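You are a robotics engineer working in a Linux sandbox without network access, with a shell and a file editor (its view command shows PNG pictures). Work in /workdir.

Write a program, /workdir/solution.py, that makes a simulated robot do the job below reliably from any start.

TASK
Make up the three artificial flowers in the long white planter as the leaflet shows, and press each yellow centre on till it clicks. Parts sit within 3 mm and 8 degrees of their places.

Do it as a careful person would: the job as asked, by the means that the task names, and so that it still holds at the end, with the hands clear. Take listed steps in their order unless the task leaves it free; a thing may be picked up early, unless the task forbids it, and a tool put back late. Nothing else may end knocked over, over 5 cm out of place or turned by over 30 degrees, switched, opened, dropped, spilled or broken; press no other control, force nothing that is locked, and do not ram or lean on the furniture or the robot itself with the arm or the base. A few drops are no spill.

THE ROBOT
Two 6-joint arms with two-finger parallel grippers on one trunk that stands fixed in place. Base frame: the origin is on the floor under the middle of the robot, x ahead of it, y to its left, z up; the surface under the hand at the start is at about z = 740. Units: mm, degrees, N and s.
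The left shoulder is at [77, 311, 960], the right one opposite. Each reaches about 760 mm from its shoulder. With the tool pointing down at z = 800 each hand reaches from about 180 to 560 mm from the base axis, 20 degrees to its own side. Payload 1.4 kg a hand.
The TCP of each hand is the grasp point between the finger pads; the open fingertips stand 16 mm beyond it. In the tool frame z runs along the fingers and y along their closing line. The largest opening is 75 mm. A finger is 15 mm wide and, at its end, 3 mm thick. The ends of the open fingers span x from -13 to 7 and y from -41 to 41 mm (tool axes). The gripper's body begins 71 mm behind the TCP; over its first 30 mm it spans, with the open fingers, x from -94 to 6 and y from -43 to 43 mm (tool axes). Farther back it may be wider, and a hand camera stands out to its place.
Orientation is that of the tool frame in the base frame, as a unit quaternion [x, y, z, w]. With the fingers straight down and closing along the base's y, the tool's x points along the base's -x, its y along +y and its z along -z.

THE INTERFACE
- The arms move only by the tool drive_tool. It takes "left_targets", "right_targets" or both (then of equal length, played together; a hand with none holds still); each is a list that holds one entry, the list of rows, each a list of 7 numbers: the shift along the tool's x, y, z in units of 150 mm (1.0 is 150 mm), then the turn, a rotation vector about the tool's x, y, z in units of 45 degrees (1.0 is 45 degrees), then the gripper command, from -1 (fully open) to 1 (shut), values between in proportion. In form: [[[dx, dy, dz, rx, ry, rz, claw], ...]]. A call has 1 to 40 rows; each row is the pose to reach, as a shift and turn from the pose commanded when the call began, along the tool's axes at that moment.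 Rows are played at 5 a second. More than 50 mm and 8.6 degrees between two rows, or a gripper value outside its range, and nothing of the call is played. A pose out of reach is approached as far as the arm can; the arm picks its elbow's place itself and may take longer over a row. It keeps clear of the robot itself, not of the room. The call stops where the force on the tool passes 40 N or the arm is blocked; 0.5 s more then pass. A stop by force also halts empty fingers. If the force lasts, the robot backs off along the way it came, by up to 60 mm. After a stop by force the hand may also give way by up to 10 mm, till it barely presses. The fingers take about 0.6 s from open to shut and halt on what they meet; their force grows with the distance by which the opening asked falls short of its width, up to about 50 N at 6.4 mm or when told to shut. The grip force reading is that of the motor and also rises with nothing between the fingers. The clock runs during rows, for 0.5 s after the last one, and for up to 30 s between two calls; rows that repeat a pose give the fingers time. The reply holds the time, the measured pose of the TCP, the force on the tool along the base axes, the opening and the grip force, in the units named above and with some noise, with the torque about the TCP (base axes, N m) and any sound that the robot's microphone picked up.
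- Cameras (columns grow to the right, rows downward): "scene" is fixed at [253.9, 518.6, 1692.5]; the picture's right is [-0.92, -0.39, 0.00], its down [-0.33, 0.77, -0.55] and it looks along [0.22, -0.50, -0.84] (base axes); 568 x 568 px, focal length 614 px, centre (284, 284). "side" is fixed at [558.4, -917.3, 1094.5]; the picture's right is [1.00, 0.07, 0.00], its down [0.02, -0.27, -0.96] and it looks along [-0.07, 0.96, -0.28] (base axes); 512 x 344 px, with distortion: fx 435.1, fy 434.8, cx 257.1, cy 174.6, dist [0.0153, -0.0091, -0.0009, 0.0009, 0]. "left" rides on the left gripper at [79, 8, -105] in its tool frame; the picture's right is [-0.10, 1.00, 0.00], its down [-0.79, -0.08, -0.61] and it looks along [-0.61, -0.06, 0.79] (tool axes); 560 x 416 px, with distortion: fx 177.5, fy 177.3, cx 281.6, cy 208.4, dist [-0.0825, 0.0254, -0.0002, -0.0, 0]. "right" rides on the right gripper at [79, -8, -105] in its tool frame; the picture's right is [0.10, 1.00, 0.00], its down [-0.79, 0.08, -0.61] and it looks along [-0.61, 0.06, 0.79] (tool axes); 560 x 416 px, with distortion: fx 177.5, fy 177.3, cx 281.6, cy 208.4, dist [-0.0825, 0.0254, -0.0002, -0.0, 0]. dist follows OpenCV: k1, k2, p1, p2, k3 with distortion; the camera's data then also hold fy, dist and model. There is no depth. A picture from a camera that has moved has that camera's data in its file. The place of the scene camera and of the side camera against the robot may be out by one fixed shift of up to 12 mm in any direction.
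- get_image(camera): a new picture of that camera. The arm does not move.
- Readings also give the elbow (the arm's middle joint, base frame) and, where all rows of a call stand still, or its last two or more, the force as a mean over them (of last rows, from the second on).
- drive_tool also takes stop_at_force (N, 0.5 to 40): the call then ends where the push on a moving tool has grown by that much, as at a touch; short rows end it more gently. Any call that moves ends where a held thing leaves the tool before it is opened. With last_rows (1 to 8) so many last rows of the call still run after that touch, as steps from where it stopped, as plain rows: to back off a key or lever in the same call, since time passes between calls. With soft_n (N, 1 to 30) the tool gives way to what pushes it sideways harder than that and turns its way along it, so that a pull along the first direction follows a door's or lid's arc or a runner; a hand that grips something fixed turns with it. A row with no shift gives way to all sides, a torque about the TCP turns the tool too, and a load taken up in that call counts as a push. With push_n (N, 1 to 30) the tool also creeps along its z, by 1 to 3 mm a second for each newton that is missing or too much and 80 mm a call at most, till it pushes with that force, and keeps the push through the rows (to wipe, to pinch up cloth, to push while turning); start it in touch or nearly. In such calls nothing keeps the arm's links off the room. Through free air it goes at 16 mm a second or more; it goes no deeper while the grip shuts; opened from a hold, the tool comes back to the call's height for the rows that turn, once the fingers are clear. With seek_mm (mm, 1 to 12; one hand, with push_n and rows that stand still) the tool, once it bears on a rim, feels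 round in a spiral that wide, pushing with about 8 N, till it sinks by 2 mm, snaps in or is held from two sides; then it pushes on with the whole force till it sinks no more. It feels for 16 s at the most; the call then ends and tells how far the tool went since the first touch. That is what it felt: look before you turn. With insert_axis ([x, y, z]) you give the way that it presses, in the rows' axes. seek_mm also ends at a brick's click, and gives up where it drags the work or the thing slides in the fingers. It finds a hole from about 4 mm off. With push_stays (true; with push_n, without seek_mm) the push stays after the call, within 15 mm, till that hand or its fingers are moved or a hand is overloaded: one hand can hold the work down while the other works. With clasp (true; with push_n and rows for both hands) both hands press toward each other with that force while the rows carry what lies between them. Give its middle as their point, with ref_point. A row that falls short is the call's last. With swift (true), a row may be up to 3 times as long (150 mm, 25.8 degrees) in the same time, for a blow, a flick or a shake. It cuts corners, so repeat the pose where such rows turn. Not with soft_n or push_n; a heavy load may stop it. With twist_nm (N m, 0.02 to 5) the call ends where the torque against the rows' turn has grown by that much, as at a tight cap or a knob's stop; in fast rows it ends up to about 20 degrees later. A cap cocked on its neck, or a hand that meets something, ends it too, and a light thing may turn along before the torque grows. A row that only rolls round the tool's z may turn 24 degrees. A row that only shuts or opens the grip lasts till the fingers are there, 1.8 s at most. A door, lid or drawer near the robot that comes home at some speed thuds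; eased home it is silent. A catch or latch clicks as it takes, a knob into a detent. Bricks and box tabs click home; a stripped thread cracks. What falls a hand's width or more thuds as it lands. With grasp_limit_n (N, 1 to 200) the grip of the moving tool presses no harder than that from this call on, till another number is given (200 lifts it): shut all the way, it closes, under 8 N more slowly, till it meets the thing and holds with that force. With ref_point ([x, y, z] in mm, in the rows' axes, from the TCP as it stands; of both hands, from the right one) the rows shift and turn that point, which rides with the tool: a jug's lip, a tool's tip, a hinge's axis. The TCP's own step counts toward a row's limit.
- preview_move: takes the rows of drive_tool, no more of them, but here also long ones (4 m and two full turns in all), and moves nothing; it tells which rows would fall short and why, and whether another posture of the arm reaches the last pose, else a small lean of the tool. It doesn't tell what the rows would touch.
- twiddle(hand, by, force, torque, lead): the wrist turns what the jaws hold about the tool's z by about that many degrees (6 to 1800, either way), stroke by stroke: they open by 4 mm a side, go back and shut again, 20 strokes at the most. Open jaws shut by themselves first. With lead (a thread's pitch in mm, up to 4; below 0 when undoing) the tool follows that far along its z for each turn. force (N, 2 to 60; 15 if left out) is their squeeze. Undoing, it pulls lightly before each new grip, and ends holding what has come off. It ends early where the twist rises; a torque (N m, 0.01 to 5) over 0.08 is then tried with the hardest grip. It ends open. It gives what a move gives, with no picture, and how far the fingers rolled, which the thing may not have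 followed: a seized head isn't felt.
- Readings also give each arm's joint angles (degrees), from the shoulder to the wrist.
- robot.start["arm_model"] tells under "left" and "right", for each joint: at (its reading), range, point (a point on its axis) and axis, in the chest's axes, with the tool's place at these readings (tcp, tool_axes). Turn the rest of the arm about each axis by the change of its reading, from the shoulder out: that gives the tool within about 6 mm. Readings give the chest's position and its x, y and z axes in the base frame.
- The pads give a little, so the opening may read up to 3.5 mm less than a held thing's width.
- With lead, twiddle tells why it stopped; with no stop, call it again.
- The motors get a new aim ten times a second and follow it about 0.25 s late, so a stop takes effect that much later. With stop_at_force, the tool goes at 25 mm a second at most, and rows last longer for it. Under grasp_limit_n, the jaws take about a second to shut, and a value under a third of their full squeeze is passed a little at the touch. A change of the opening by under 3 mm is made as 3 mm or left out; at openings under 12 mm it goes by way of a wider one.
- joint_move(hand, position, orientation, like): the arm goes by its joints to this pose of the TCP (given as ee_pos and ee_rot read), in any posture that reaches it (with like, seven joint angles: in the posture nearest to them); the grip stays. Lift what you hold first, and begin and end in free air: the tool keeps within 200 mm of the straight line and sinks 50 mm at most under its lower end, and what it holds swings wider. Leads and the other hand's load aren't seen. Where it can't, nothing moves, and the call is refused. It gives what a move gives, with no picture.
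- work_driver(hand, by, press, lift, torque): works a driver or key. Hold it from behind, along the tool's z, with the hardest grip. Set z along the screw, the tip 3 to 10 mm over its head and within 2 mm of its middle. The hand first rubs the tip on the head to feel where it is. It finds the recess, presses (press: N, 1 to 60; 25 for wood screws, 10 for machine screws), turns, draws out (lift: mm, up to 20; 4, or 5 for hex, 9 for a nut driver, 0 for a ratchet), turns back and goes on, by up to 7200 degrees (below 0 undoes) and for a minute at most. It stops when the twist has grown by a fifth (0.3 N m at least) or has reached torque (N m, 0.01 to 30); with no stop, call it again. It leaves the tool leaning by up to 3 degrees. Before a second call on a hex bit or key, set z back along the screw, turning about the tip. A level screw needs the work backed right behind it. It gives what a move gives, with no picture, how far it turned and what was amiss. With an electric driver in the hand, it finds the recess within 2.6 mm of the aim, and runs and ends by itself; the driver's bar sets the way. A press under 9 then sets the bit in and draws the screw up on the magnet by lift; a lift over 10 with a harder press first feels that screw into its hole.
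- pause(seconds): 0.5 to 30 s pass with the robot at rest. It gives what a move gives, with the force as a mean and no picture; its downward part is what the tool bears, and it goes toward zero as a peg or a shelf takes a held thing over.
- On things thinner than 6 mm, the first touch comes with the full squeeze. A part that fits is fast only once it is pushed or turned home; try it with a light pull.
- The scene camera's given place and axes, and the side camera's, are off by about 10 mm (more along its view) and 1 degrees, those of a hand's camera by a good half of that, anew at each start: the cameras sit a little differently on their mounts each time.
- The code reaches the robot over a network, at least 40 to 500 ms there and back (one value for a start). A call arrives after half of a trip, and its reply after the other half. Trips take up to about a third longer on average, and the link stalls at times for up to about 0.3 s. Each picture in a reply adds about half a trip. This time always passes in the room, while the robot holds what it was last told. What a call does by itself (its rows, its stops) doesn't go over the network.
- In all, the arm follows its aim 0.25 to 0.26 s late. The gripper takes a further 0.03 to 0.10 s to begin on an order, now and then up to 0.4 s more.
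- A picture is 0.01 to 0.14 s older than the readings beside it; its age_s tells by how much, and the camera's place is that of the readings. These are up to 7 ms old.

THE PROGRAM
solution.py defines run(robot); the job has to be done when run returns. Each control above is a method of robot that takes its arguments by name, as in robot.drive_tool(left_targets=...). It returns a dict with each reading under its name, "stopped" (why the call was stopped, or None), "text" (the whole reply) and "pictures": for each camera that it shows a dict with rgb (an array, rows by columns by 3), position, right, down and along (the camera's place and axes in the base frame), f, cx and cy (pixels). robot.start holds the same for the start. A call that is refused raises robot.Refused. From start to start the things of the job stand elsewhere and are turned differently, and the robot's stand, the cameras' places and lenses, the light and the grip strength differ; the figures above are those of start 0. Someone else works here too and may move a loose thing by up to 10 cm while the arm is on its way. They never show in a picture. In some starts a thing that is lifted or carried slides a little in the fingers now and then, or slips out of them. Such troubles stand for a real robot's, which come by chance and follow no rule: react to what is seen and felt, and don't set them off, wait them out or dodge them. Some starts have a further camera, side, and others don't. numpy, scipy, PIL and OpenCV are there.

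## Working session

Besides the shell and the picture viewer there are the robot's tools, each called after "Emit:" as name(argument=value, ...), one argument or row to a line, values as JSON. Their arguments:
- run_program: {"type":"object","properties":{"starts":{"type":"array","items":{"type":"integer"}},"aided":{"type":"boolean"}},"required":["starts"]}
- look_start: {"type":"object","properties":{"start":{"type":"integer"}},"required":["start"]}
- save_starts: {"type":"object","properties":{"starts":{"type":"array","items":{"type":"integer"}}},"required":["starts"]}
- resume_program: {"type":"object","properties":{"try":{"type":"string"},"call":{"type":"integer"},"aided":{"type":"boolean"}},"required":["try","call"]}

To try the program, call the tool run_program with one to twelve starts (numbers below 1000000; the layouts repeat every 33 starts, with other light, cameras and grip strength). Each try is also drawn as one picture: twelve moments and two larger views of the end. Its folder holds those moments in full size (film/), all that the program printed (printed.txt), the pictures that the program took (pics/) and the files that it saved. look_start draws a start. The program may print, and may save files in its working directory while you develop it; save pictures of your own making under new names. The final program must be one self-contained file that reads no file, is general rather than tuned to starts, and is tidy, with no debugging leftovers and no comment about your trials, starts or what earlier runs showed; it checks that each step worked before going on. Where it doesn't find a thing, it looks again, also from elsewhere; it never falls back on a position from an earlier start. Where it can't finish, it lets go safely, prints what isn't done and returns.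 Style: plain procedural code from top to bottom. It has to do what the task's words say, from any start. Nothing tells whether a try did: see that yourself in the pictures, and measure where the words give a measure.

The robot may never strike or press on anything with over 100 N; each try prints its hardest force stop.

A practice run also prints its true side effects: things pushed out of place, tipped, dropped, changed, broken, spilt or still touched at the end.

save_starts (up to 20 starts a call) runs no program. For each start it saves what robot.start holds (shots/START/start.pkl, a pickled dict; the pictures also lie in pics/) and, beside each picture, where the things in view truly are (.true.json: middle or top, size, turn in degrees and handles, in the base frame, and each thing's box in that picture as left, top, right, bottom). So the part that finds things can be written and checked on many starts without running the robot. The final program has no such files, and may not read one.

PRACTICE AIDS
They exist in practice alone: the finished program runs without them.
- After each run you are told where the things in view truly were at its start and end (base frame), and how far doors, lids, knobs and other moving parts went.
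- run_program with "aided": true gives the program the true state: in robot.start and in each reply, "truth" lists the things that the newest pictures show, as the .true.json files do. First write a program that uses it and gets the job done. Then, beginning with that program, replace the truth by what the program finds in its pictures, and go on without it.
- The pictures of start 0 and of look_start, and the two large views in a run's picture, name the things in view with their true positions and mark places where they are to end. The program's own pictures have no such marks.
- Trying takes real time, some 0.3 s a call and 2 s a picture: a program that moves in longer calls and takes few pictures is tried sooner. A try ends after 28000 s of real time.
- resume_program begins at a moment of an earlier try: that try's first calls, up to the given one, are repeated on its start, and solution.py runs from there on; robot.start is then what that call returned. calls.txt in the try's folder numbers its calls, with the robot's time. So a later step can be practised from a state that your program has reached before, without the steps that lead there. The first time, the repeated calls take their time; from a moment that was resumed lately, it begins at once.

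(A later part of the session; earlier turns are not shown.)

Emit:
run_program(
  starts=[1012,1013,1014,1015,1016,1017,1018,1019,1020,1021,1022,1023],
)

```text
start 1012: the program ran to its end; ended at 886 s after 675 calls; force stops 0; side effects: none; picture: runs/055_start1012/film.png
truly, at the start (base frame, mm): flower planter middle [525.0, -56.0, 770.0], turned -89.0 degrees; flower stem middle [613.0, 399.0, 819.0], turned 96.0 degrees; leaf collar middle [544.0, 392.0, 772.0], turned 6.0 degrees; large petal ring middle [563.0, -321.0, 756.0], turned 92.0 degrees; small petal ring middle [480.0, -394.0, 757.0], turned 92.0 degrees; flower stem middle [620.0, 329.0, 819.0], turned 96.0 degrees; leaf collar middle [550.0, 322.0, 772.0], turned 6.0 degrees; large petal ring middle [565.0, -391.0, 756.0], turned 92.0 degrees; small petal ring middle [476.0, -254.0, 757.0], turned 92.0 degrees; flower stem middle [627.0, 259.0, 819.0], turned 96.0 degrees; leaf collar middle [557.0, 252.0, 772.0], turned 6.0 degrees; large petal ring middle [561.0, -251.0, 756.0], turned 92.0 degrees; small petal ring middle [478.0, -324.0, 757.0], turned 92.0 degrees; flower centre middle [476.0, 386.0, 770.0], turned 96.0 degrees; flower centre middle [483.0, 316.0, 770.0], turned 96.0 degrees; flower centre middle [489.0, 246.0, 770.0], turned 96.0 degrees
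truly, at the end (base frame, mm): flower planter middle [525.0, -56.0, 770.0], turned -89.0 degrees; flower stem middle [524.0, 14.0, 829.0], turned 60.0 degrees; leaf collar middle [524.0, 15.0, 839.0], turned 1.0 degrees; large petal ring middle [524.0, 15.0, 887.0], turned 116.0 degrees; small petal ring middle [526.0, -125.0, 897.0], turned 150.0 degrees; flower stem middle [525.0, -55.0, 849.0], turned 56.0 degrees; leaf collar middle [525.0, -55.0, 859.0], turned -53.0 degrees; large petal ring middle [524.0, -55.0, 907.0], turned 117.0 degrees; small petal ring middle [524.0, -55.0, 917.0], turned 91.0 degrees; flower stem middle [526.0, -125.0, 829.0], turned 60.0 degrees; leaf collar middle [526.0, -125.0, 839.0], turned 2.0 degrees; large petal ring middle [526.0, -125.0, 887.0], turned 117.0 degrees; small petal ring middle [524.0, 14.0, 897.0], turned 150.0 degrees; flower centre middle [524.0, 14.0, 906.0], turned 58.0 degrees; flower centre middle [525.0, -55.0, 926.0], turned 53.0 degrees; flower centre middle [526.0, -125.0, 906.0], turned 48.0 degrees
The three flowers are made up, and each centre has clicked.

start 1013: the program ran to its end; ended at 1084 s after 723 calls; force stops 0; side effects: none; picture: runs/055_start1013/film.png
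truly, at the start (base frame, mm): flower planter middle [522.0, -36.0, 770.0], turned -92.0 degrees; flower stem middle [599.0, 347.0, 819.0], turned 100.0 degrees; leaf collar middle [530.0, 335.0, 772.0], turned 10.0 degrees; large petal ring middle [583.0, -318.0, 756.0], turned 89.0 degrees; small petal ring middle [496.0, -387.0, 757.0], turned 89.0 degrees; flower stem middle [610.0, 278.0, 819.0], turned 100.0 degrees; leaf collar middle [541.0, 266.0, 772.0], turned 10.0 degrees; large petal ring middle [581.0, -388.0, 756.0], turned 89.0 degrees; small petal ring middle [499.0, -247.0, 757.0], turned 89.0 degrees; flower stem middle [622.0, 209.0, 819.0], turned 100.0 degrees; leaf collar middle [553.0, 197.0, 772.0], turned 10.0 degrees; large petal ring middle [584.0, -248.0, 756.0], turned 89.0 degrees; small petal ring middle [498.0, -317.0, 757.0], turned 89.0 degrees; flower centre middle [463.0, 324.0, 770.0], turned 100.0 degrees; flower centre middle [474.0, 255.0, 770.0], turned 100.0 degrees; flower centre middle [486.0, 186.0, 770.0], turned 100.0 degrees
truly, at the end (base frame, mm): flower planter middle [523.0, -37.0, 770.0], turned -92.0 degrees; flower stem middle [525.0, 33.0, 829.0], turned 62.0 degrees; leaf collar middle [525.0, 33.0, 839.0], turned -2.0 degrees; large petal ring middle [524.0, 33.0, 887.0], turned 113.0 degrees; small petal ring middle [520.0, -107.0, 897.0], turned 148.0 degrees; flower stem middle [523.0, -37.0, 849.0], turned 64.0 degrees; leaf collar middle [524.0, -37.0, 859.0], turned -56.0 degrees; large petal ring middle [523.0, -36.0, 907.0], turned 115.0 degrees; small petal ring middle [523.0, -37.0, 917.0], turned 89.0 degrees; flower stem middle [521.0, -107.0, 829.0], turned 62.0 degrees; leaf collar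 middle [521.0, -106.0, 839.0], turned -3.0 degrees; large petal ring middle [520.0, -106.0, 887.0], turned 114.0 degrees; small petal ring middle [524.0, 33.0, 897.0], turned 147.0 degrees; flower centre middle [525.0, 33.0, 906.0], turned 59.0 degrees; flower centre middle [523.0, -37.0, 926.0], turned 55.0 degrees; flower centre middle [521.0, -107.0, 906.0], turned 49.0 degrees
The three flowers are made up, and each centre has clicked.

start 1014: the program ran to its end; ended at 1126 s after 722 calls; force stops 0; side effects: none; picture: runs/055_start1014/film.png
truly, at the start (base frame, mm): flower planter middle [543.0, -63.0, 770.0], turned -82.0 degrees; flower stem middle [624.0, 384.0, 819.0], turned 102.0 degrees; leaf collar middle [556.0, 369.0, 772.0], turned 12.0 degrees; large petal ring middle [562.0, -323.0, 756.0], turned 100.0 degrees; small petal ring middle [491.0, -408.0, 757.0], turned 100.0 degrees; flower stem middle [638.0, 315.0, 819.0], turned 102.0 degrees; leaf collar middle [570.0, 301.0, 772.0], turned 12.0 degrees; large petal ring middle [574.0, -392.0, 756.0], turned 100.0 degrees; small petal ring middle [466.0, -270.0, 757.0], turned 100.0 degrees; flower stem middle [652.0, 246.0, 819.0], turned 102.0 degrees; leaf collar middle [584.0, 232.0, 772.0], turned 12.0 degrees; large petal ring middle [550.0, -255.0, 756.0], turned 100.0 degrees; small petal ring middle [479.0, -339.0, 757.0], turned 100.0 degrees; flower centre middle [489.0, 356.0, 770.0], turned 102.0 degrees; flower centre middle [503.0, 287.0, 770.0], turned 102.0 degrees; flower centre middle [517.0, 219.0, 770.0], turned 102.0 degrees
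truly, at the end (base frame, mm): flower planter middle [543.0, -63.0, 770.0], turned -82.0 degrees; flower stem middle [534.0, 6.0, 829.0], turned 65.0 degrees; leaf collar middle [533.0, 6.0, 839.0], turned 9.0 degrees; large petal ring middle [533.0, 7.0, 887.0], turned 123.0 degrees; small petal ring middle [552.0, -132.0, 897.0], turned 157.0 degrees; flower stem middle [542.0, -63.0, 849.0], turned 67.0 degrees; leaf collar middle [543.0, -63.0, 859.0], turned -47.0 degrees; large petal ring middle [541.0, -63.0, 907.0], turned 175.0 degrees; small petal ring middle [542.0, -63.0, 917.0], turned 158.0 degrees; flower stem middle [552.0, -132.0, 829.0], turned 70.0 degrees; leaf collar middle [552.0, -132.0, 839.0], turned 7.0 degrees; large petal ring middle [551.0, -132.0, 887.0], turned 123.0 degrees; small petal ring middle [534.0, 6.0, 897.0], turned 157.0 degrees; flower centre middle [534.0, 6.0, 906.0], turned 56.0 degrees; flower centre middle [542.0, -63.0, 926.0], turned 54.0 degrees; flower centre middle [552.0, -132.0, 906.0], turned 49.0 degrees
The three flowers are made up, and each centre has clicked.

start 1015: the program ran to its end; ended at 856 s after 701 calls; force stops 0; side effects: none; picture: runs/055_start1015/film.png
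truly, at the start (base frame, mm): flower planter middle [545.0, -41.0, 770.0], turned -91.0 degrees; flower stem middle [634.0, 330.0, 819.0], turned 69.0 degrees; leaf collar middle [568.0, 355.0, 772.0], turned -21.0 degrees; large petal ring middle [585.0, -309.0, 756.0], turned 90.0 degrees; small petal ring middle [500.0, -380.0, 757.0], turned 90.0 degrees; flower stem middle [608.0, 265.0, 819.0], turned 69.0 degrees; leaf collar middle [543.0, 290.0, 772.0], turned -21.0 degrees; large petal ring middle [585.0, -379.0, 756.0], turned 90.0 degrees; small petal ring middle [500.0, -240.0, 757.0], turned 90.0 degrees; flower stem middle [583.0, 200.0, 819.0], turned 69.0 degrees; leaf collar middle [518.0, 225.0, 772.0], turned -21.0 degrees; large petal ring middle [585.0, -239.0, 756.0], turned 90.0 degrees; small petal ring middle [500.0, -310.0, 757.0], turned 90.0 degrees; flower centre middle [505.0, 380.0, 770.0], turned 69.0 degrees; flower centre middle [480.0, 315.0, 770.0], turned 69.0 degrees; flower centre middle [454.0, 250.0, 770.0], turned 69.0 degrees
truly, at the end (base frame, mm): flower planter middle [544.0, -41.0, 770.0], turned -91.0 degrees; flower stem middle [545.0, 29.0, 829.0], turned 38.0 degrees; leaf collar middle [545.0, 29.0, 839.0], turned -1.0 degrees; large petal ring middle [545.0, 30.0, 887.0], turned 114.0 degrees; small petal ring middle [543.0, -110.0, 897.0], turned 149.0 degrees; flower stem middle [544.0, -40.0, 849.0], turned 38.0 degrees; leaf collar middle [544.0, -40.0, 859.0], turned -55.0 degrees; large petal ring middle [543.0, -40.0, 907.0], turned 115.0 degrees; small petal ring middle [544.0, -40.0, 917.0], turned 90.0 degrees; flower stem middle [543.0, -110.0, 829.0], turned 39.0 degrees; leaf collar middle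 [543.0, -110.0, 839.0], turned 1.0 degrees; large petal ring middle [542.0, -110.0, 887.0], turned 115.0 degrees; small petal ring middle [545.0, 29.0, 897.0], turned 147.0 degrees; flower centre middle [545.0, 29.0, 906.0], turned 60.0 degrees; flower centre middle [544.0, -40.0, 926.0], turned 56.0 degrees; flower centre middle [543.0, -110.0, 906.0], turned 50.0 degrees
The three flowers are made up, and each centre has clicked.

start 1016: the program ran to its end; ended at 1079 s after 660 calls; force stops 0; side effects: none; picture: runs/055_start1016/film.png
truly, at the start (base frame, mm): flower planter middle [536.0, -49.0, 770.0], turned -89.0 degrees; flower stem middle [665.0, 352.0, 819.0], turned 66.0 degrees; leaf collar middle [601.0, 381.0, 772.0], turned -24.0 degrees; large petal ring middle [568.0, -322.0, 756.0], turned 98.0 degrees; small petal ring middle [493.0, -404.0, 757.0], turned 98.0 degrees; flower stem middle [637.0, 288.0, 819.0], turned 66.0 degrees; leaf collar middle [573.0, 317.0, 772.0], turned -24.0 degrees; large petal ring middle [577.0, -392.0, 756.0], turned 98.0 degrees; small petal ring middle [475.0, -265.0, 757.0], turned 98.0 degrees; flower stem middle [608.0, 224.0, 819.0], turned 66.0 degrees; leaf collar middle [544.0, 253.0, 772.0], turned -24.0 degrees; large petal ring middle [559.0, -253.0, 756.0], turned 98.0 degrees; small petal ring middle [484.0, -334.0, 757.0], turned 98.0 degrees; flower centre middle [539.0, 409.0, 770.0], turned 66.0 degrees; flower centre middle [511.0, 345.0, 770.0], turned 66.0 degrees; flower centre middle [482.0, 281.0, 770.0], turned 66.0 degrees
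truly, at the end (base frame, mm): flower planter middle [536.0, -49.0, 770.0], turned -89.0 degrees; flower stem middle [534.0, 21.0, 829.0], turned 31.0 degrees; leaf collar middle [534.0, 21.0, 839.0], turned 1.0 degrees; large petal ring middle [534.0, 21.0, 887.0], turned 116.0 degrees; small petal ring middle [537.0, -119.0, 897.0], turned 151.0 degrees; flower stem middle [536.0, -49.0, 849.0], turned 33.0 degrees; leaf collar middle [536.0, -49.0, 859.0], turned -54.0 degrees; large petal ring middle [535.0, -49.0, 907.0], turned 168.0 degrees; small petal ring middle [535.0, -49.0, 917.0], turned 149.0 degrees; flower stem middle [537.0, -119.0, 829.0], turned 29.0 degrees; leaf collar middle [537.0, -118.0, 839.0], turned 1.0 degrees; large petal ring middle [537.0, -118.0, 887.0], turned 117.0 degrees; small petal ring middle [534.0, 21.0, 897.0], turned 150.0 degrees; flower centre middle [534.0, 21.0, 906.0], turned 59.0 degrees; flower centre middle [536.0, -49.0, 926.0], turned 55.0 degrees; flower centre middle [537.0, -119.0, 906.0], turned 49.0 degrees
The three flowers are made up, and each centre has clicked.

start 1017: the program ran to its end; ended at 1088 s after 728 calls; force stops 0; side effects: none; picture: runs/055_start1017/film.png
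truly, at the start (base frame, mm): flower planter middle [552.0, -33.0, 770.0], turned -91.0 degrees; flower stem middle [615.0, 388.0, 819.0], turned 111.0 degrees; leaf collar middle [550.0, 362.0, 772.0], turned 21.0 degrees; large petal ring middle [578.0, -318.0, 756.0], turned 94.0 degrees; small petal ring middle [497.0, -394.0, 757.0], turned 94.0 degrees; flower stem middle [641.0, 323.0, 819.0], turned 111.0 degrees; leaf collar middle [575.0, 297.0, 772.0], turned 21.0 degrees; large petal ring middle [582.0, -388.0, 756.0], turned 94.0 degrees; small petal ring middle [488.0, -255.0, 757.0], turned 94.0 degrees; flower stem middle [666.0, 257.0, 819.0], turned 111.0 degrees; leaf collar middle [601.0, 232.0, 772.0], turned 21.0 degrees; large petal ring middle [573.0, -248.0, 756.0], turned 94.0 degrees; small petal ring middle [493.0, -324.0, 757.0], turned 94.0 degrees; flower centre middle [487.0, 338.0, 770.0], turned 111.0 degrees; flower centre middle [512.0, 273.0, 770.0], turned 111.0 degrees; flower centre middle [537.0, 208.0, 770.0], turned 111.0 degrees
truly, at the end (base frame, mm): flower planter middle [552.0, -33.0, 770.0], turned -91.0 degrees; flower stem middle [554.0, 37.0, 829.0], turned 73.0 degrees; leaf collar middle [554.0, 37.0, 839.0], turned 0.0 degrees; large petal ring middle [553.0, 38.0, 887.0], turned 113.0 degrees; small petal ring middle [550.0, -103.0, 897.0], turned 148.0 degrees; flower stem middle [552.0, -33.0, 849.0], turned 74.0 degrees; leaf collar middle [552.0, -32.0, 859.0], turned -57.0 degrees; large petal ring middle [551.0, -32.0, 907.0], turned 114.0 degrees; small petal ring middle [552.0, -33.0, 917.0], turned 88.0 degrees; flower stem middle [550.0, -103.0, 829.0], turned 76.0 degrees; leaf collar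 middle [550.0, -103.0, 839.0], turned -1.0 degrees; large petal ring middle [549.0, -102.0, 887.0], turned 114.0 degrees; small petal ring middle [554.0, 37.0, 897.0], turned 148.0 degrees; flower centre middle [554.0, 37.0, 906.0], turned 62.0 degrees; flower centre middle [552.0, -33.0, 926.0], turned 57.0 degrees; flower centre middle [550.0, -103.0, 906.0], turned 52.0 degrees
The three flowers are made up, and each centre has clicked.

start 1018: the program ran to its end; ended at 1222 s after 713 calls; force stops 0; side effects: none; picture: runs/055_start1018/film.png
truly, at the start (base frame, mm): flower planter middle [555.0, -44.0, 770.0], turned -79.0 degrees; flower stem middle [634.0, 361.0, 819.0], turned 99.0 degrees; leaf collar middle [565.0, 350.0, 772.0], turned 9.0 degrees; large petal ring middle [573.0, -320.0, 756.0], turned 96.0 degrees; small petal ring middle [496.0, -399.0, 757.0], turned 96.0 degrees; flower stem middle [645.0, 292.0, 819.0], turned 99.0 degrees; leaf collar middle [576.0, 281.0, 772.0], turned 9.0 degrees; large petal ring middle [580.0, -390.0, 756.0], turned 96.0 degrees; small petal ring middle [482.0, -260.0, 757.0], turned 96.0 degrees; flower stem middle [656.0, 223.0, 819.0], turned 99.0 degrees; leaf collar middle [587.0, 212.0, 772.0], turned 9.0 degrees; large petal ring middle [566.0, -250.0, 756.0], turned 96.0 degrees; small petal ring middle [489.0, -329.0, 757.0], turned 96.0 degrees; flower centre middle [498.0, 339.0, 770.0], turned 99.0 degrees; flower centre middle [509.0, 270.0, 770.0], turned 99.0 degrees; flower centre middle [520.0, 201.0, 770.0], turned 99.0 degrees
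truly, at the end (base frame, mm): flower planter middle [555.0, -44.0, 770.0], turned -79.0 degrees; flower stem middle [541.0, 24.0, 829.0], turned 68.0 degrees; leaf collar middle [541.0, 25.0, 839.0], turned 12.0 degrees; large petal ring middle [541.0, 25.0, 887.0], turned 127.0 degrees; small petal ring middle [567.0, -112.0, 897.0], turned 161.0 degrees; flower stem middle [554.0, -44.0, 849.0], turned 64.0 degrees; leaf collar middle [554.0, -44.0, 859.0], turned -45.0 degrees; large petal ring middle [554.0, -44.0, 907.0], turned 177.0 degrees; small petal ring middle [554.0, -44.0, 917.0], turned 151.0 degrees; flower stem middle [568.0, -113.0, 829.0], turned 66.0 degrees; leaf collar middle [567.0, -112.0, 839.0], turned 9.0 degrees; large petal ring middle [567.0, -112.0, 887.0], turned 127.0 degrees; small petal ring middle [541.0, 24.0, 897.0], turned 160.0 degrees; flower centre middle [541.0, 24.0, 906.0], turned 58.0 degrees; flower centre middle [554.0, -44.0, 926.0], turned 56.0 degrees; flower centre middle [568.0, -113.0, 906.0], turned 51.0 degrees
The three flowers are made up, and each centre has clicked.

start 1019: the program ran to its end; ended at 911 s after 709 calls; force stops 0; side effects: none; picture: runs/055_start1019/film.png
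truly, at the start (base frame, mm): flower planter middle [543.0, -32.0, 770.0], turned -98.0 degrees; flower stem middle [624.0, 382.0, 819.0], turned 81.0 degrees; leaf collar middle [555.0, 392.0, 772.0], turned -9.0 degrees; large petal ring middle [585.0, -309.0, 756.0], turned 90.0 degrees; small petal ring middle [500.0, -380.0, 757.0], turned 90.0 degrees; flower stem middle [614.0, 313.0, 819.0], turned 81.0 degrees; leaf collar middle [544.0, 323.0, 772.0], turned -9.0 degrees; large petal ring middle [585.0, -379.0, 756.0], turned 90.0 degrees; small petal ring middle [500.0, -240.0, 757.0], turned 90.0 degrees; flower stem middle [603.0, 243.0, 819.0], turned 81.0 degrees; leaf collar middle [534.0, 254.0, 772.0], turned -9.0 degrees; large petal ring middle [585.0, -239.0, 756.0], turned 90.0 degrees; small petal ring middle [500.0, -310.0, 757.0], turned 90.0 degrees; flower centre middle [488.0, 402.0, 770.0], turned 81.0 degrees; flower centre middle [477.0, 333.0, 770.0], turned 81.0 degrees; flower centre middle [467.0, 264.0, 770.0], turned 81.0 degrees
truly, at the end (base frame, mm): flower planter middle [543.0, -32.0, 770.0], turned -99.0 degrees; flower stem middle [553.0, 37.0, 829.0], turned 42.0 degrees; leaf collar middle [553.0, 38.0, 839.0], turned -9.0 degrees; large petal ring middle [553.0, 38.0, 887.0], turned 107.0 degrees; small petal ring middle [533.0, -101.0, 897.0], turned 141.0 degrees; flower stem middle [543.0, -32.0, 849.0], turned 44.0 degrees; leaf collar middle [543.0, -32.0, 859.0], turned -62.0 degrees; large petal ring middle [542.0, -31.0, 907.0], turned 109.0 degrees; small petal ring middle [543.0, -32.0, 917.0], turned 82.0 degrees; flower stem middle [533.0, -101.0, 829.0], turned 46.0 degrees; leaf collar middle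 [533.0, -101.0, 839.0], turned -7.0 degrees; large petal ring middle [532.0, -100.0, 887.0], turned 108.0 degrees; small petal ring middle [553.0, 37.0, 897.0], turned 141.0 degrees; flower centre middle [553.0, 37.0, 906.0], turned 61.0 degrees; flower centre middle [543.0, -32.0, 926.0], turned 58.0 degrees; flower centre middle [533.0, -101.0, 906.0], turned 50.0 degrees
The three flowers are made up, and each centre has clicked.

start 1020: the program ran to its end; ended at 963 s after 714 calls; force stops 0; side effects: none; picture: runs/055_start1020/film.png
truly, at the start (base frame, mm): flower planter middle [541.0, -40.0, 770.0], turned -102.0 degrees; flower stem middle [632.0, 373.0, 819.0], turned 97.0 degrees; leaf collar middle [563.0, 364.0, 772.0], turned 7.0 degrees; large petal ring middle [573.0, -324.0, 756.0], turned 103.0 degrees; small petal ring middle [507.0, -412.0, 757.0], turned 103.0 degrees; flower stem middle [641.0, 304.0, 819.0], turned 97.0 degrees; leaf collar middle [572.0, 295.0, 772.0], turned 7.0 degrees; large petal ring middle [589.0, -392.0, 756.0], turned 103.0 degrees; small petal ring middle [475.0, -276.0, 757.0], turned 103.0 degrees; flower stem middle [650.0, 234.0, 819.0], turned 97.0 degrees; leaf collar middle [580.0, 225.0, 772.0], turned 7.0 degrees; large petal ring middle [558.0, -255.0, 756.0], turned 103.0 degrees; small petal ring middle [491.0, -344.0, 757.0], turned 103.0 degrees; flower centre middle [495.0, 356.0, 770.0], turned 97.0 degrees; flower centre middle [504.0, 287.0, 770.0], turned 97.0 degrees; flower centre middle [513.0, 217.0, 770.0], turned 97.0 degrees
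truly, at the end (base frame, mm): flower planter middle [541.0, -40.0, 770.0], turned -102.0 degrees; flower stem middle [556.0, 28.0, 829.0], turned 62.0 degrees; leaf collar middle [555.0, 28.0, 839.0], turned -12.0 degrees; large petal ring middle [555.0, 28.0, 887.0], turned 155.0 degrees; small petal ring middle [526.0, -108.0, 897.0], turned 137.0 degrees; flower stem middle [540.0, -40.0, 849.0], turned 63.0 degrees; leaf collar middle [540.0, -40.0, 859.0], turned -67.0 degrees; large petal ring middle [540.0, -39.0, 907.0], turned 152.0 degrees; small petal ring middle [541.0, -40.0, 917.0], turned 133.0 degrees; flower stem middle [527.0, -108.0, 829.0], turned 63.0 degrees; leaf collar middle [527.0, -108.0, 839.0], turned -12.0 degrees; large petal ring middle [526.0, -108.0, 887.0], turned 104.0 degrees; small petal ring middle [555.0, 28.0, 897.0], turned 134.0 degrees; flower centre middle [556.0, 28.0, 906.0], turned 61.0 degrees; flower centre middle [540.0, -40.0, 926.0], turned 56.0 degrees; flower centre middle [526.0, -108.0, 906.0], turned 50.0 degrees
The three flowers are made up, and each centre has clicked.

start 1021: the program ran to its end; ended at 1222 s after 1170 calls; force stops 0; side effects: none; picture: runs/055_start1021/film.png
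truly, at the start (base frame, mm): flower planter middle [555.0, -40.0, 770.0], turned -110.0 degrees; flower stem middle [620.0, 396.0, 819.0], turned 97.0 degrees; leaf collar middle [551.0, 387.0, 772.0], turned 7.0 degrees; large petal ring middle [562.0, -324.0, 756.0], turned 96.0 degrees; small petal ring middle [485.0, -404.0, 757.0], turned 96.0 degrees; flower stem middle [629.0, 326.0, 819.0], turned 97.0 degrees; leaf collar middle [559.0, 318.0, 772.0], turned 7.0 degrees; large petal ring middle [569.0, -394.0, 756.0], turned 96.0 degrees; small petal ring middle [470.0, -265.0, 757.0], turned 96.0 degrees; flower stem middle [637.0, 257.0, 819.0], turned 97.0 degrees; leaf collar middle [568.0, 248.0, 772.0], turned 7.0 degrees; large petal ring middle [554.0, -255.0, 756.0], turned 96.0 degrees; small petal ring middle [477.0, -334.0, 757.0], turned 96.0 degrees; flower centre middle [483.0, 379.0, 770.0], turned 97.0 degrees; flower centre middle [492.0, 310.0, 770.0], turned 97.0 degrees; flower centre middle [500.0, 240.0, 770.0], turned 97.0 degrees
truly, at the end (base frame, mm): flower planter middle [555.0, -40.0, 770.0], turned -110.0 degrees; flower stem middle [579.0, 26.0, 829.0], turned 55.0 degrees; leaf collar middle [579.0, 26.0, 839.0], turned -23.0 degrees; large petal ring middle [579.0, 26.0, 887.0], turned 93.0 degrees; small petal ring middle [531.0, -106.0, 897.0], turned 128.0 degrees; flower stem middle [555.0, -40.0, 849.0], turned 62.0 degrees; leaf collar middle [555.0, -39.0, 859.0], turned -75.0 degrees; large petal ring middle [555.0, -39.0, 907.0], turned 146.0 degrees; small petal ring middle [555.0, -39.0, 917.0], turned 128.0 degrees; flower stem middle [531.0, -105.0, 829.0], turned 60.0 degrees; leaf collar middle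 [531.0, -105.0, 839.0], turned -20.0 degrees; large petal ring middle [531.0, -105.0, 887.0], turned 95.0 degrees; small petal ring middle [579.0, 25.0, 897.0], turned 127.0 degrees; flower centre middle [579.0, 26.0, 906.0], turned 63.0 degrees; flower centre middle [555.0, -39.0, 926.0], turned 57.0 degrees; flower centre middle [531.0, -105.0, 906.0], turned 51.0 degrees
The three flowers are made up, and each centre has clicked.

start 1022: the program ran to its end; ended at 1219 s after 679 calls; force stops 0; side effects: none; picture: runs/055_start1022/film.png
truly, at the start (base frame, mm): flower planter middle [552.0, -55.0, 770.0], turned -94.0 degrees; flower stem middle [630.0, 372.0, 819.0], turned 80.0 degrees; leaf collar middle [561.0, 384.0, 772.0], turned -10.0 degrees; large petal ring middle [585.0, -309.0, 756.0], turned 90.0 degrees; small petal ring middle [500.0, -380.0, 757.0], turned 90.0 degrees; flower stem middle [618.0, 303.0, 819.0], turned 80.0 degrees; leaf collar middle [549.0, 315.0, 772.0], turned -10.0 degrees; large petal ring middle [585.0, -379.0, 756.0], turned 90.0 degrees; small petal ring middle [500.0, -240.0, 757.0], turned 90.0 degrees; flower stem middle [606.0, 234.0, 819.0], turned 80.0 degrees; leaf collar middle [537.0, 246.0, 772.0], turned -10.0 degrees; large petal ring middle [585.0, -239.0, 756.0], turned 90.0 degrees; small petal ring middle [500.0, -310.0, 757.0], turned 90.0 degrees; flower centre middle [494.0, 395.0, 770.0], turned 80.0 degrees; flower centre middle [482.0, 326.0, 770.0], turned 80.0 degrees; flower centre middle [470.0, 257.0, 770.0], turned 80.0 degrees
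truly, at the end (base frame, mm): flower planter middle [552.0, -55.0, 770.0], turned -94.0 degrees; flower stem middle [557.0, 15.0, 829.0], turned 42.0 degrees; leaf collar middle [557.0, 16.0, 839.0], turned -4.0 degrees; large petal ring middle [557.0, 16.0, 887.0], turned 112.0 degrees; small petal ring middle [547.0, -124.0, 897.0], turned 147.0 degrees; flower stem middle [552.0, -54.0, 849.0], turned 42.0 degrees; leaf collar middle [552.0, -54.0, 859.0], turned -60.0 degrees; large petal ring middle [552.0, -54.0, 907.0], turned 115.0 degrees; small petal ring middle [552.0, -54.0, 917.0], turned 86.0 degrees; flower stem middle [547.0, -124.0, 829.0], turned 49.0 degrees; leaf collar middle [547.0, -124.0, 839.0], turned -3.0 degrees; large petal ring middle [547.0, -123.0, 887.0], turned 112.0 degrees; small petal ring middle [557.0, 15.0, 897.0], turned 145.0 degrees; flower centre middle [557.0, 15.0, 906.0], turned 59.0 degrees; flower centre middle [552.0, -55.0, 926.0], turned 55.0 degrees; flower centre middle [547.0, -124.0, 906.0], turned 49.0 degrees
The three flowers are made up, and each centre has clicked.

start 1023: the program ran to its end; ended at 1136 s after 727 calls; force stops 0; side effects: none; picture: runs/055_start1023/film.png
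truly, at the start (base frame, mm): flower planter middle [531.0, -54.0, 770.0], turned -84.0 degrees; flower stem middle [647.0, 336.0, 819.0], turned 60.0 degrees; leaf collar middle [587.0, 371.0, 772.0], turned -30.0 degrees; large petal ring middle [570.0, -323.0, 756.0], turned 93.0 degrees; small petal ring middle [489.0, -398.0, 757.0], turned 93.0 degrees; flower stem middle [612.0, 275.0, 819.0], turned 60.0 degrees; leaf collar middle [551.0, 310.0, 772.0], turned -30.0 degrees; large petal ring middle [574.0, -393.0, 756.0], turned 93.0 degrees; small petal ring middle [482.0, -258.0, 757.0], turned 93.0 degrees; flower stem middle [576.0, 215.0, 819.0], turned 60.0 degrees; leaf collar middle [516.0, 250.0, 772.0], turned -30.0 degrees; large petal ring middle [567.0, -253.0, 756.0], turned 93.0 degrees; small petal ring middle [485.0, -328.0, 757.0], turned 93.0 degrees; flower centre middle [528.0, 405.0, 770.0], turned 60.0 degrees; flower centre middle [493.0, 345.0, 770.0], turned 60.0 degrees; flower centre middle [457.0, 285.0, 770.0], turned 60.0 degrees
truly, at the end (base frame, mm): flower planter middle [531.0, -54.0, 770.0], turned -84.0 degrees; flower stem middle [524.0, 15.0, 829.0], turned 29.0 degrees; leaf collar middle [524.0, 15.0, 839.0], turned 6.0 degrees; large petal ring middle [523.0, 16.0, 887.0], turned 121.0 degrees; small petal ring middle [538.0, -124.0, 897.0], turned 152.0 degrees; flower stem middle [531.0, -55.0, 849.0], turned 26.0 degrees; leaf collar middle [532.0, -55.0, 859.0], turned -49.0 degrees; large petal ring middle [531.0, -54.0, 907.0], turned 121.0 degrees; small petal ring middle [531.0, -55.0, 917.0], turned 95.0 degrees; flower stem middle [538.0, -124.0, 829.0], turned 33.0 degrees; leaf collar middle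 [538.0, -124.0, 839.0], turned 7.0 degrees; large petal ring middle [538.0, -123.0, 887.0], turned 121.0 degrees; small petal ring middle [524.0, 15.0, 897.0], turned 152.0 degrees; flower centre middle [524.0, 15.0, 906.0], turned 57.0 degrees; flower centre middle [531.0, -55.0, 926.0], turned 54.0 degrees; flower centre middle [538.0, -124.0, 906.0], turned 49.0 degrees
The three flowers are made up, and each centre has clicked.
```

```bash
cd /workdir && ls runs/055_start1021 runs/055_start1021/film | head -40; grep -l "truly" -r runs/055_start1021 --include=*.txt --include=*.json 2>/dev/null | head; head -c 600 runs/055_start1021/calls.txt; ls tmp/*.py | head -80 | tr '\n' ' '
```

```text
runs/055_start1021:
calls.txt
film
film.png
pics
printed.txt
solution.py

runs/055_start1021/film:
00_0s.png
01_37s.png
02_89s.png
03_130s.png
04_183s.png
05_292s.png
06_407s.png
07_628s.png
08_738s.png
09_864s.png
10_1064s.png
11_1222s.png
1 1.2 s joint_move
2 4.2 s drive_tool
3 4.3 s get_image
4 6.8 s drive_tool
5 6.8 s get_image
6 9.1 s drive_tool
7 9.4 s get_image
8 11.8 s drive_tool
9 11.9 s get_image
10 14.3 s drive_tool
11 14.4 s get_image
12 18.1 s drive_tool
13 18.2 s get_image
14 20.3 s joint_move
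15 23.1 s drive_tool
16 23.2 s get_image
17 25.6 s drive_tool
18 25.7 s get_image
19 28.0 s drive_tool
20 28.1 s get_image
21 30.5 s drive_tool
22 30.6 s get_image
23 33.0 s drive_tool
24 33.1 s get_image
25 36.8 s drive_tool
26 36.9 s get_image
27 39.6 s drive_tool
28 39.7 s get_image
29 41.7 s drive_tool
30 41.8 s get_image
tmp/an1.py tmp/an2.py tmp/an3.py tmp/an4.py tmp/cam.py tmp/clear.py tmp/e1.py tmp/e2.py tmp/e3.py tmp/e4.py tmp/e5.py tmp/e6.py tmp/ed.py tmp/final_052.py tmp/final_055.py tmp/fz.py tmp/fz2.py tmp/fz3.py tmp/kin.py tmp/kv.py tmp/kz.py tmp/lay.py tmp/lib.py tmp/pv.py tmp/sheet.py tmp/sum.py tmp/sum2.py tmp/t1.py tmp/t10.py tmp/t11.py tmp/t12.py tmp/t13.py tmp/t14.py tmp/t15.py tmp/t16.py tmp/t2.py tmp/t20.py tmp/t21.py tmp/t22.py tmp/t23.py tmp/t24.py tmp/t25.py tmp/t26.py tmp/t27.py tmp/t28.py tmp/t29.py tmp/t3.py tmp/t30.py tmp/t31.py tmp/t32.py tmp/t33.py tmp/t34.py tmp/t35.py tmp/t36.py tmp/t37.py tmp/t38.py tmp/t39.py tmp/t4.py tmp/t40.py tmp/t41.py tmp/t42.py tmp/t43.py tmp/t44.py tmp/t5.py tmp/t50.py tmp/t51.py tmp/t52.py tmp/t53.py tmp/t54.py tmp/t55.py tmp/t56.py tmp/t57.py tmp/t58.py tmp/t59.py tmp/t6.py tmp/t60.py tmp/t61.py tmp/t62.py tmp/t63.py tmp/t64.py 
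```

View /workdir/runs/055_start1021/film.png

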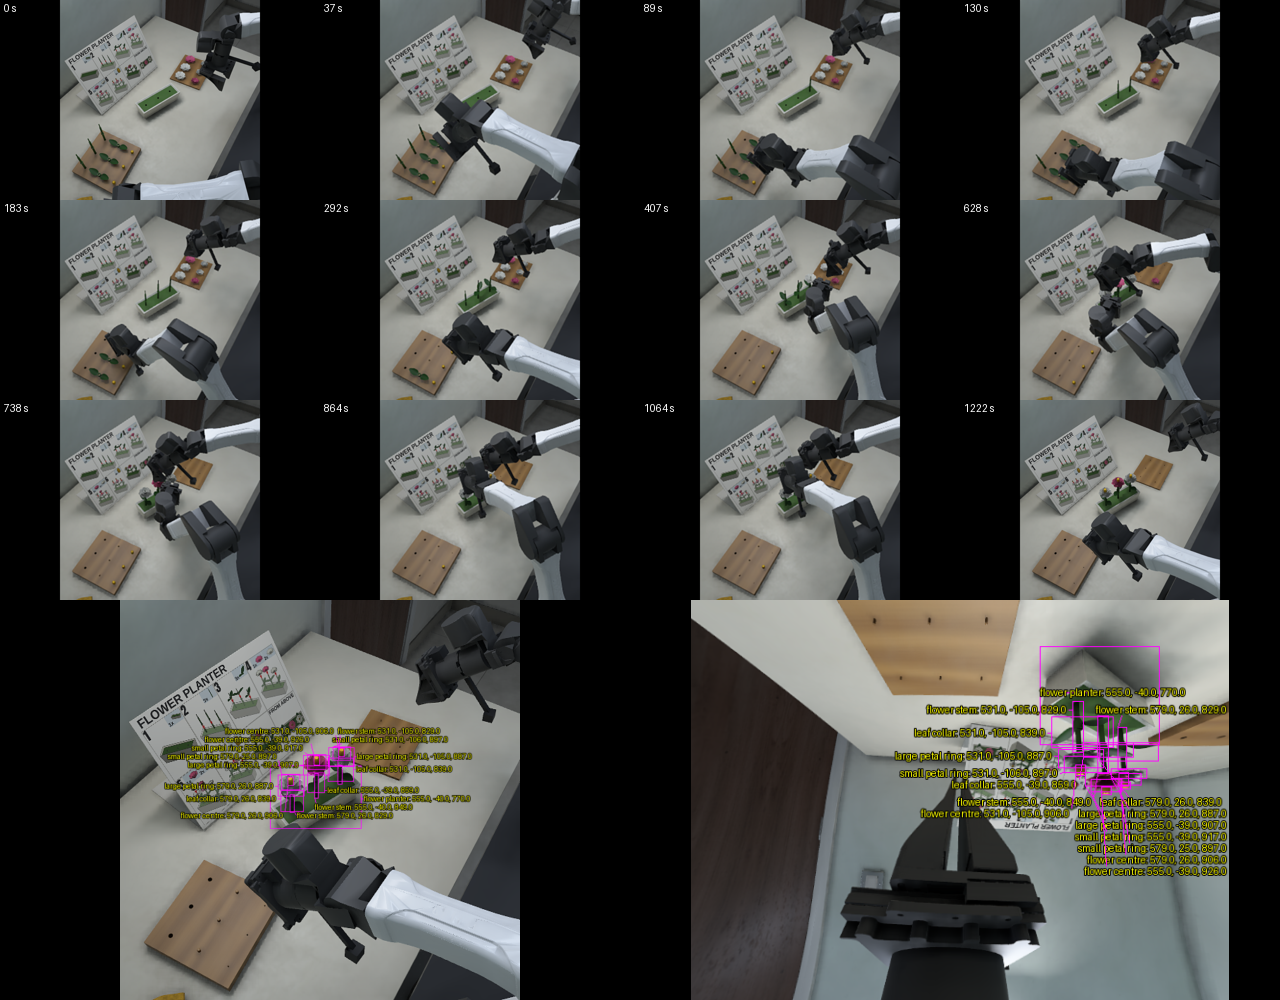

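```bash
cd /workdir && cat > tmp/judge.py <<'E'
import sys,re,numpy as np
# lines: start | planter x y yaw | then 15 parts x y z yaw in the reported order
order="st co la sm st co la sm st co la sm ce ce ce".split()
Z=dict(st=829,co=839,la=887,sm=897,ce=906)
for line in sys.stdin:
    v=[float(x) for x in line.replace('|',' ').split()]
    if not v: continue
    s,(px,py,y),parts=int(v[0]),v[1:4],np.array(v[4:]).reshape(15,4)
    u=np.array([np.cos(np.radians(y)),np.sin(np.radians(y))]); holes=[np.array([px,py])+70*(1-k)*u for k in range(3)]
    wd=wa=0; seen=set()
    for n,(x,yy,z,t) in zip(order,parts):
        k=int(np.argmin([np.hypot(x-h[0],yy-h[1]) for h in holes])); seen.add((n,k))
        d=np.linalg.norm([x-holes[k][0],yy-holes[k][1],z-Z[n]-20*(k==1)]); wd=max(wd,d)
        w=lambda a,p:(a+p/2)%p-p/2
        a={'co':w(t-y-(35 if k==1 else 90),180),'la':w(t-y,360/7),'sm':w(t-y,60)}.get(n,0); wa=max(wa,abs(a))
    print(s,len(seen),'worst mm %.1f deg %.1f'%(wd,wa))
E
python tmp/judge.py <<'E'
1012 525 -56 -89 524 14 829 60 524 15 839 1 524 15 887 116 526 -125 897 150 525 -55 849 56 525 -55 859 -53 524 -55 907 117 524 -55 917 91 526 -125 829 60 526 -125 839 2 526 -125 887 117 524 14 897 150 524 14 906 58 525 -55 926 53 526 -125 906 48
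1013 523 -37 -92 525 33 829 62 525 33 839 -2 524 33 887 113 520 -107 897 148 523 -37 849 64 524 -37 859 -56 523 -36 907 115 523 -37 917 89 521 -107 829 62 521 -106 839 -3 520 -106 887 114 524 33 897 147 525 33 906 59 523 -37 926 55 521 -107 906 49
1014 543 -63 -82 534 6 829 65 533 6 839 9 533 7 887 123 552 -132 897 157 542 -63 849 67 543 -63 859 -47 541 -63 907 175 542 -63 917 158 552 -132 829 70 552 -132 839 7 551 -132 887 123 534 6 897 157 534 6 906 56 542 -63 926 54 552 -132 906 49
1015 544 -41 -91 545 29 829 38 545 29 839 -1 545 30 887 114 543 -110 897 149 544 -40 849 38 544 -40 859 -55 543 -40 907 115 544 -40 917 90 543 -110 829 39 543 -110 839 1 542 -110 887 115 545 29 897 147 545 29 906 60 544 -40 926 56 543 -110 906 50
1016 536 -49 -89 534 21 829 31 534 21 839 1 534 21 887 116 537 -119 897 151 536 -49 849 33 536 -49 859 -54 535 -49 907 168 535 -49 917 149 537 -119 829 29 537 -118 839 1 537 -118 887 117 534 21 897 150 534 21 906 59 536 -49 926 55 537 -119 906 49
1017 552 -33 -91 554 37 829 73 554 37 839 0 553 38 887 113 550 -103 897 148 552 -33 849 74 552 -32 859 -57 551 -32 907 114 552 -33 917 88 550 -103 829 76 550 -103 839 -1 549 -102 887 114 554 37 897 148 554 37 906 62 552 -33 926 57 550 -103 906 52
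1018 555 -44 -79 541 24 829 68 541 25 839 12 541 25 887 127 567 -112 897 161 554 -44 849 64 554 -44 859 -45 554 -44 907 177 554 -44 917 151 568 -113 829 66 567 -112 839 9 567 -112 887 127 541 24 897 160 541 24 906 58 554 -44 926 56 568 -113 906 51
1019 543 -32 -99 553 37 829 42 553 38 839 -9 553 38 887 107 533 -101 897 141 543 -32 849 44 543 -32 859 -62 542 -31 907 109 543 -32 917 82 533 -101 829 46 533 -101 839 -7 532 -100 887 108 553 37 897 141 553 37 906 61 543 -32 926 58 533 -101 906 50
1020 541 -40 -102 556 28 829 62 555 28 839 -12 555 28 887 155 526 -108 897 137 540 -40 849 63 540 -40 859 -67 540 -39 907 152 541 -40 917 133 527 -108 829 63 527 -108 839 -12 526 -108 887 104 555 28 897 134 556 28 906 61 540 -40 926 56 526 -108 906 50
1021 555 -40 -110 579 26 829 55 579 26 839 -23 579 26 887 93 531 -106 897 128 555 -40 849 62 555 -39 859 -75 555 -39 907 146 555 -39 917 128 531 -105 829 60 531 -105 839 -20 531 -105 887 95 579 25 897 127 579 26 906 63 555 -39 926 57 531 -105 906 51
1022 552 -55 -94 557 15 829 42 557 16 839 -4 557 16 887 112 547 -124 897 147 552 -54 849 42 552 -54 859 -60 552 -54 907 115 552 -54 917 86 547 -124 829 49 547 -124 839 -3 547 -123 887 112 557 15 897 145 557 15 906 59 552 -55 926 55 547 -124 906 49
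1023 531 -54 -84 524 15 829 29 524 15 839 6 523 16 887 121 538 -124 897 152 531 -55 849 26 532 -55 859 -49 531 -54 907 121 531 -55 917 95 538 -124 829 33 538 -124 839 7 538 -123 887 121 524 15 897 152 524 15 906 57 531 -55 926 54 538 -124 906 49
E
cat src/x_dev.py | cut -c1-260; cat mk.sh; cat tmp/blk.sh
```

```text
1012 15 worst mm 1.4 deg 1.0
1013 15 worst mm 1.4 deg 1.3
1014 15 worst mm 2.0 deg 1.0
1015 15 worst mm 1.4 deg 2.0
1016 15 worst mm 1.0 deg 2.0
1017 15 worst mm 2.0 deg 1.7
1018 15 worst mm 1.5 deg 10.0
1019 15 worst mm 1.4 deg 2.3
1020 15 worst mm 1.4 deg 5.0
1021 15 worst mm 1.0 deg 3.0
1022 15 worst mm 1.8 deg 3.3
1023 15 worst mm 1.4 deg 4.0

import glob, pickle, sys, traceback
np.set_printoptions(linewidth=200, suppress=True, precision=1)
DEV = {"tag": "", "n": 0, "rb": None, "T": {}}
def truth(name, near=None):
    T = [t for t in DEV["rb"].last.get("truth", []) if name in t["name"]]
    if near is not None and T:
        T = [min(T, key=lambda t: np.linalg.norm(np.array(t["centre"])[:len(near)] - near))]
    return " ".join("(%d %d %d y%d t%d)" % (*t["centre"], t["yaw"], t["tilt"]) for t in T)
def keep(name, arm, view=None):
    view = photo(arm) if view is None else view
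    slim = {k: view[k] for k in ("f", "c", "dist", "at", "axes", "q", "tcp", "tool")}
    slim["jpg"] = cv2.imencode(".png", np.clip(view["rgb"], 0, 255).astype("u1"))[1]
    slim["state"] = arm["state"].copy(); slim["cov"] = arm["cov"].copy(); slim["width"] = arm["width"]; slim["hand"] = arm["hand"]
    slim["truth"] = DEV["rb"].last.get("truth", [])
    pickle.dump(slim, open(name + ".pkl", "wb"))
    return view
class Counted:
    def __init__(s, robot, n=0): s.r = robot; s.n = n; s.start = robot.start; s.last = robot.start; s.Refused = robot.Refused; DEV["rb"] = s
    def __getattr__(s, name):
        def call(**kw):
            s.n += 1; s.last = getattr(s.r, name)(**kw)
            if s.last.get("stopped") or s.last.get("heard"): print("  !!", s.n, name, s.last.get("stopped"), s.last.get("heard"))
            DEV["t"] = s.last.get("t") or DEV.get("t")
            return s.last
        return call
def checkpoint(name, *arms):
    rb = DEV["rb"]
    pickle.dump((rb.n, [{k: v for k, v in a.items() if k not in ("robot", "log")} for a in arms]), open(f"ck_{name}.pkl", "wb"))
    print("CHECKPOINT", name, "call", rb.n, "t", DEV.get("t"))
def restore(robot):
    n, arms = pickle.loads(CK)
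    rb = Counted(robot, n)
    for a in arms: a["robot"] = rb; a.setdefault("leans", [])
    return arms
def wrapf(name, post=None, pre=None):
    f = globals()[name]
    def g(*a, **k):
        c = pre(*a, **k) if pre else None
        r = f(*a, **k)
        if post: post(r, c, *a, **k)
        return r
    globals()[name] = g
NAME = {"s": "stem", "C": "collar", "L": "large", "S": "small", "Y": "centre"}
def tt(arm):
    c = corner(arm); n = NAME.get(DEV["tag"][:1], "stem")
    return truth(n, c) + (" stem" + truth("stem", np.r_[c[:2], 840]).replace("stem board", "") if n != "stem" else "")
def _locate(r, c, arm, view, kind):
    print("  locate", arm["hand"], kind, r, "%.2f" % arm.get("share", 0), arm["state"][POSE[kind]], arm["state"][DRIFT])
    DEV["n"] += 1
    keep(f"{DEV['tag']}_loc{DEV['n']}_{kind[0]}{int(r)}", arm, view)
wrapf("locate", _locate)
def _views(r, c, arm, helper): DEV["views"] = r
wrapf("both_views", _views)
def _sight(r, c, arm, helper, held):
    DEV["i"] = DEV.get("i", 0) + 1; g = held.get("log"); v = DEV["views"]
    txt = "" if g is None else "stems %.2f %.2f match %s neck %.1f %.2f" % (*g["scores"], np.array2string(np.array(g["match"]), precision=2), g["neck"], g["clear"])
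    if g and DEV["i"] == 1: txt += " side %.1f %.1f" % tuple((st[1] - on_stem(arm, held["k"], STEM)) @ sideways(w, st[1]) for w, st in zip(v, g["stems"]))
    if r is None or DEV["i"] in (1, 9): keep(f"{DEV['tag']}_a{DEV['i']}", arm, v[0]); keep(f"{DEV['tag']}_w{DEV['i']}", arm, v[1])
    DEV["last"] = (arm, v)
    if r is None: print("   ", DEV["i"], "NOT SEEN", txt, tt(arm)); return
    lever = levers(arm, r[0]); h = r[0][2] - r[2][2]; miss = (r[2] - r[0] - lever[:, 1] / -lever[2, 1] * h)[:2]
    print("   ", DEV["i"], "miss", miss, "h %.1f" % h, "twist", r[1], txt + DEV.pop("roll", ""), tt(arm).split(" stem")[0])
wrapf("sight_stem", _sight); wrapf("sight_part", _sight)
def _align(r, c, arm, *a):
    keep(f"{DEV['tag']}_a{DEV['i']}", arm, DEV["last"][1][0]); keep(f"{DEV['tag']}_w{DEV['i']}", arm, DEV["last"][1][1]); print("  aligned", r)
wrapf("align", _align)
wrapf("dip", lambda r, c, arm, d, **k: print("  dip %.1f" % d, corner(arm) - c, tt(arm)), lambda arm, *a, **k: corner(arm))
wrapf("lift", lambda r, c, arm, d, *a: print("  lift %.1f" % d, corner(arm) - c, "w", arm["width"], tt(arm)), lambda arm, *a, **k: corner(arm))
wrapf("set_claw", lambda r, c, arm, d, **k: print("  claw", d, arm["width"], c, "->", tt(arm)), lambda arm, *a, **k: tt(arm))
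wrapf("thread", lambda r, c, *a: print("  THREAD", DEV["tag"], r, "sights", DEV["i"]))
wrapf("watch", lambda r, c, arm, helper, part, k, aside=0: aside and print("  NOTE watch again", DEV["tag"], aside))
wrapf("grasp", lambda r, c, arm, part: r or print("  NOTE grasp failed", DEV["tag"]), lambda arm, part: part is STALK or keep(DEV["tag"] + "_v" + "'" * len(glob.glob(DEV["tag"] + "_v*")), arm))
wrapf("straddle", lambda r, c, *a: r or print("  NOTE straddle failed", DEV["tag"]))
wrapf("shift_of", lambda r, c, arm, kind: (r is None or r > 20) and print("  NOTE shift", DEV["tag"], arm["hand"], kind, r))
wrapf("sight_lean", lambda r, c, arm, helper, k: [keep(f"{DEV['tag']}_l{t}{DEV['rb'].n}", arm, v) for t, v in zip("aw", DEV["views"])] and print("  LEAN", DEV["tag"], r[:2], (r - np.mean(arm["leans"], 0))[:2] if k == 1 else "", "w", arm["width"], corner(arm), 
def _let(r, c, arm): DEV["let"] = DEV["rb"].n
wrapf("fetch", lambda r, c, arm, *a: keep(DEV["tag"] + "_p", arm))
wrapf("press_home", lambda r, c, arm: print("  PRESS", r, tt(arm), truth("planter")))
def _solve(r, c, arm, tcp, *a):
    if r[1] > 1 and DEV.get("lastmiss") != DEV["rb"].n: print("  MISS %.1f" % r[1], np.array(tcp)); DEV["lastmiss"] = DEV["rb"].n
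wrapf("solve", _solve)
def score(k):
    T = DEV["rb"].last.get("truth", []); P = [t for t in T if "planter" in t["name"]]
    if not P: return "?"
    y = P[0]["yaw"]; c = placed([*P[0]["centre"][:2], y], [70 * (1 - k), 0, 20 * (k == 1)]); out = []
    for n, z, yaw, per in (("stem", 829, 0, 0), ("collar", 839, LEAVES[k], 180), ("large", 887, 0, 360 / 7), ("small", 897, 0, 60), ("centre", 906, 0, 0)):
        for t in T:
            d = np.array(t["centre"]) - c - [0, 0, z]
            if n in t["name"] and np.hypot(*d[:2]) < 30: out.append("%s(%.0f %.0f %.0f%s t%d)" % (n[:2], *(d + 1e-3), " y%.0f" % wrap(t["yaw"] - y - yaw, per) if per else "", t["tilt"]))
    return " ".join(out).replace("-0 ", "0 ").replace("-0)", "0)") + " P(%d %d y%d)" % (*P[0]["centre"][:2], y)
def step(tag, f, arm, helper, *a):
    DEV["tag"], DEV["i"] = tag, 0; print("=====", tag, "call", DEV["rb"].n, "t", DEV.get("t"))
    checkpoint(tag, *sorted((arm, helper), key=lambda a: a["hand"]))
    try: f(arm, helper, *a)
    except Unfinished as e:
        print("UNFINISHED", tag, e); keep(tag + "_fa", arm); keep(tag + "_fw", helper); raise
    keep(tag + "_x", arm); keep(tag + "_y", helper); p = on_stem(arm, a[-1], 110)
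    print("END", tag, "t", DEV.get("t"), score(a[-1]))
def whole(robot, first=None, last=None):
    sys.stdout = open("out.txt", "w", buffering=1)
    if first: L, R = restore(robot)
    else:
        rb = Counted(robot); L, R = make_arm(rb, "left"), make_arm(rb, "right")
        for arm, board in ((L, "stem board"), (R, "ring board")):
            prepare(arm); print("mount", arm["state"][12:18]); survey(arm, "planter", board)
        sort_rings(R, LARGE); sort_rings(R, SMALL); print("pegs", R["pegs"])
    plan = [(f"s{k}", plant_stem, L, R, STALK, k) for k in range(3)] + [(f"C{k}", fit_collar, L, R, COLLAR, k) for k in range(3)]
    plan += [(f"{t}{k}", fit_ring, R, L, ring, k) for t, ring in (("L", LARGE), ("S", SMALL)) for k in (0, 2, 1)]
    plan += [(f"Y{k}", fit_centre, L, R, CENTRE, k) for k in (0, 2, 1)]
    tags = [p[0] for p in plan]
    try:
        for p in plan[tags.index(first) if first else 0:tags.index(last) + 1 if last else 99]:
            step(*p)
    except Unfinished:
        put_back(L); put_back(R)
    stand_back(L); stand_back(R)
    checkpoint("end", L, R)
#!/bin/bash
cd /workdir; cat src/a_geom.py src/c0_const.py src/b_see.py src/d_move.py src/e_look.py src/f_glide.py src/g_parts.py src/h_steps.py src/x_dev.py > solution.py; cat >> solution.py
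awk "/^===== $3/,/^END $3|UNFINISHED/" /workdir/runs/$1_start$2/out.txt | grep -vE "CHECK|locate|=====" | sed 's/ stem(.*//; s/  */ /g; s/\[ /[/g; s/ \]/]/g' | cut -c1-${4:-130}
```

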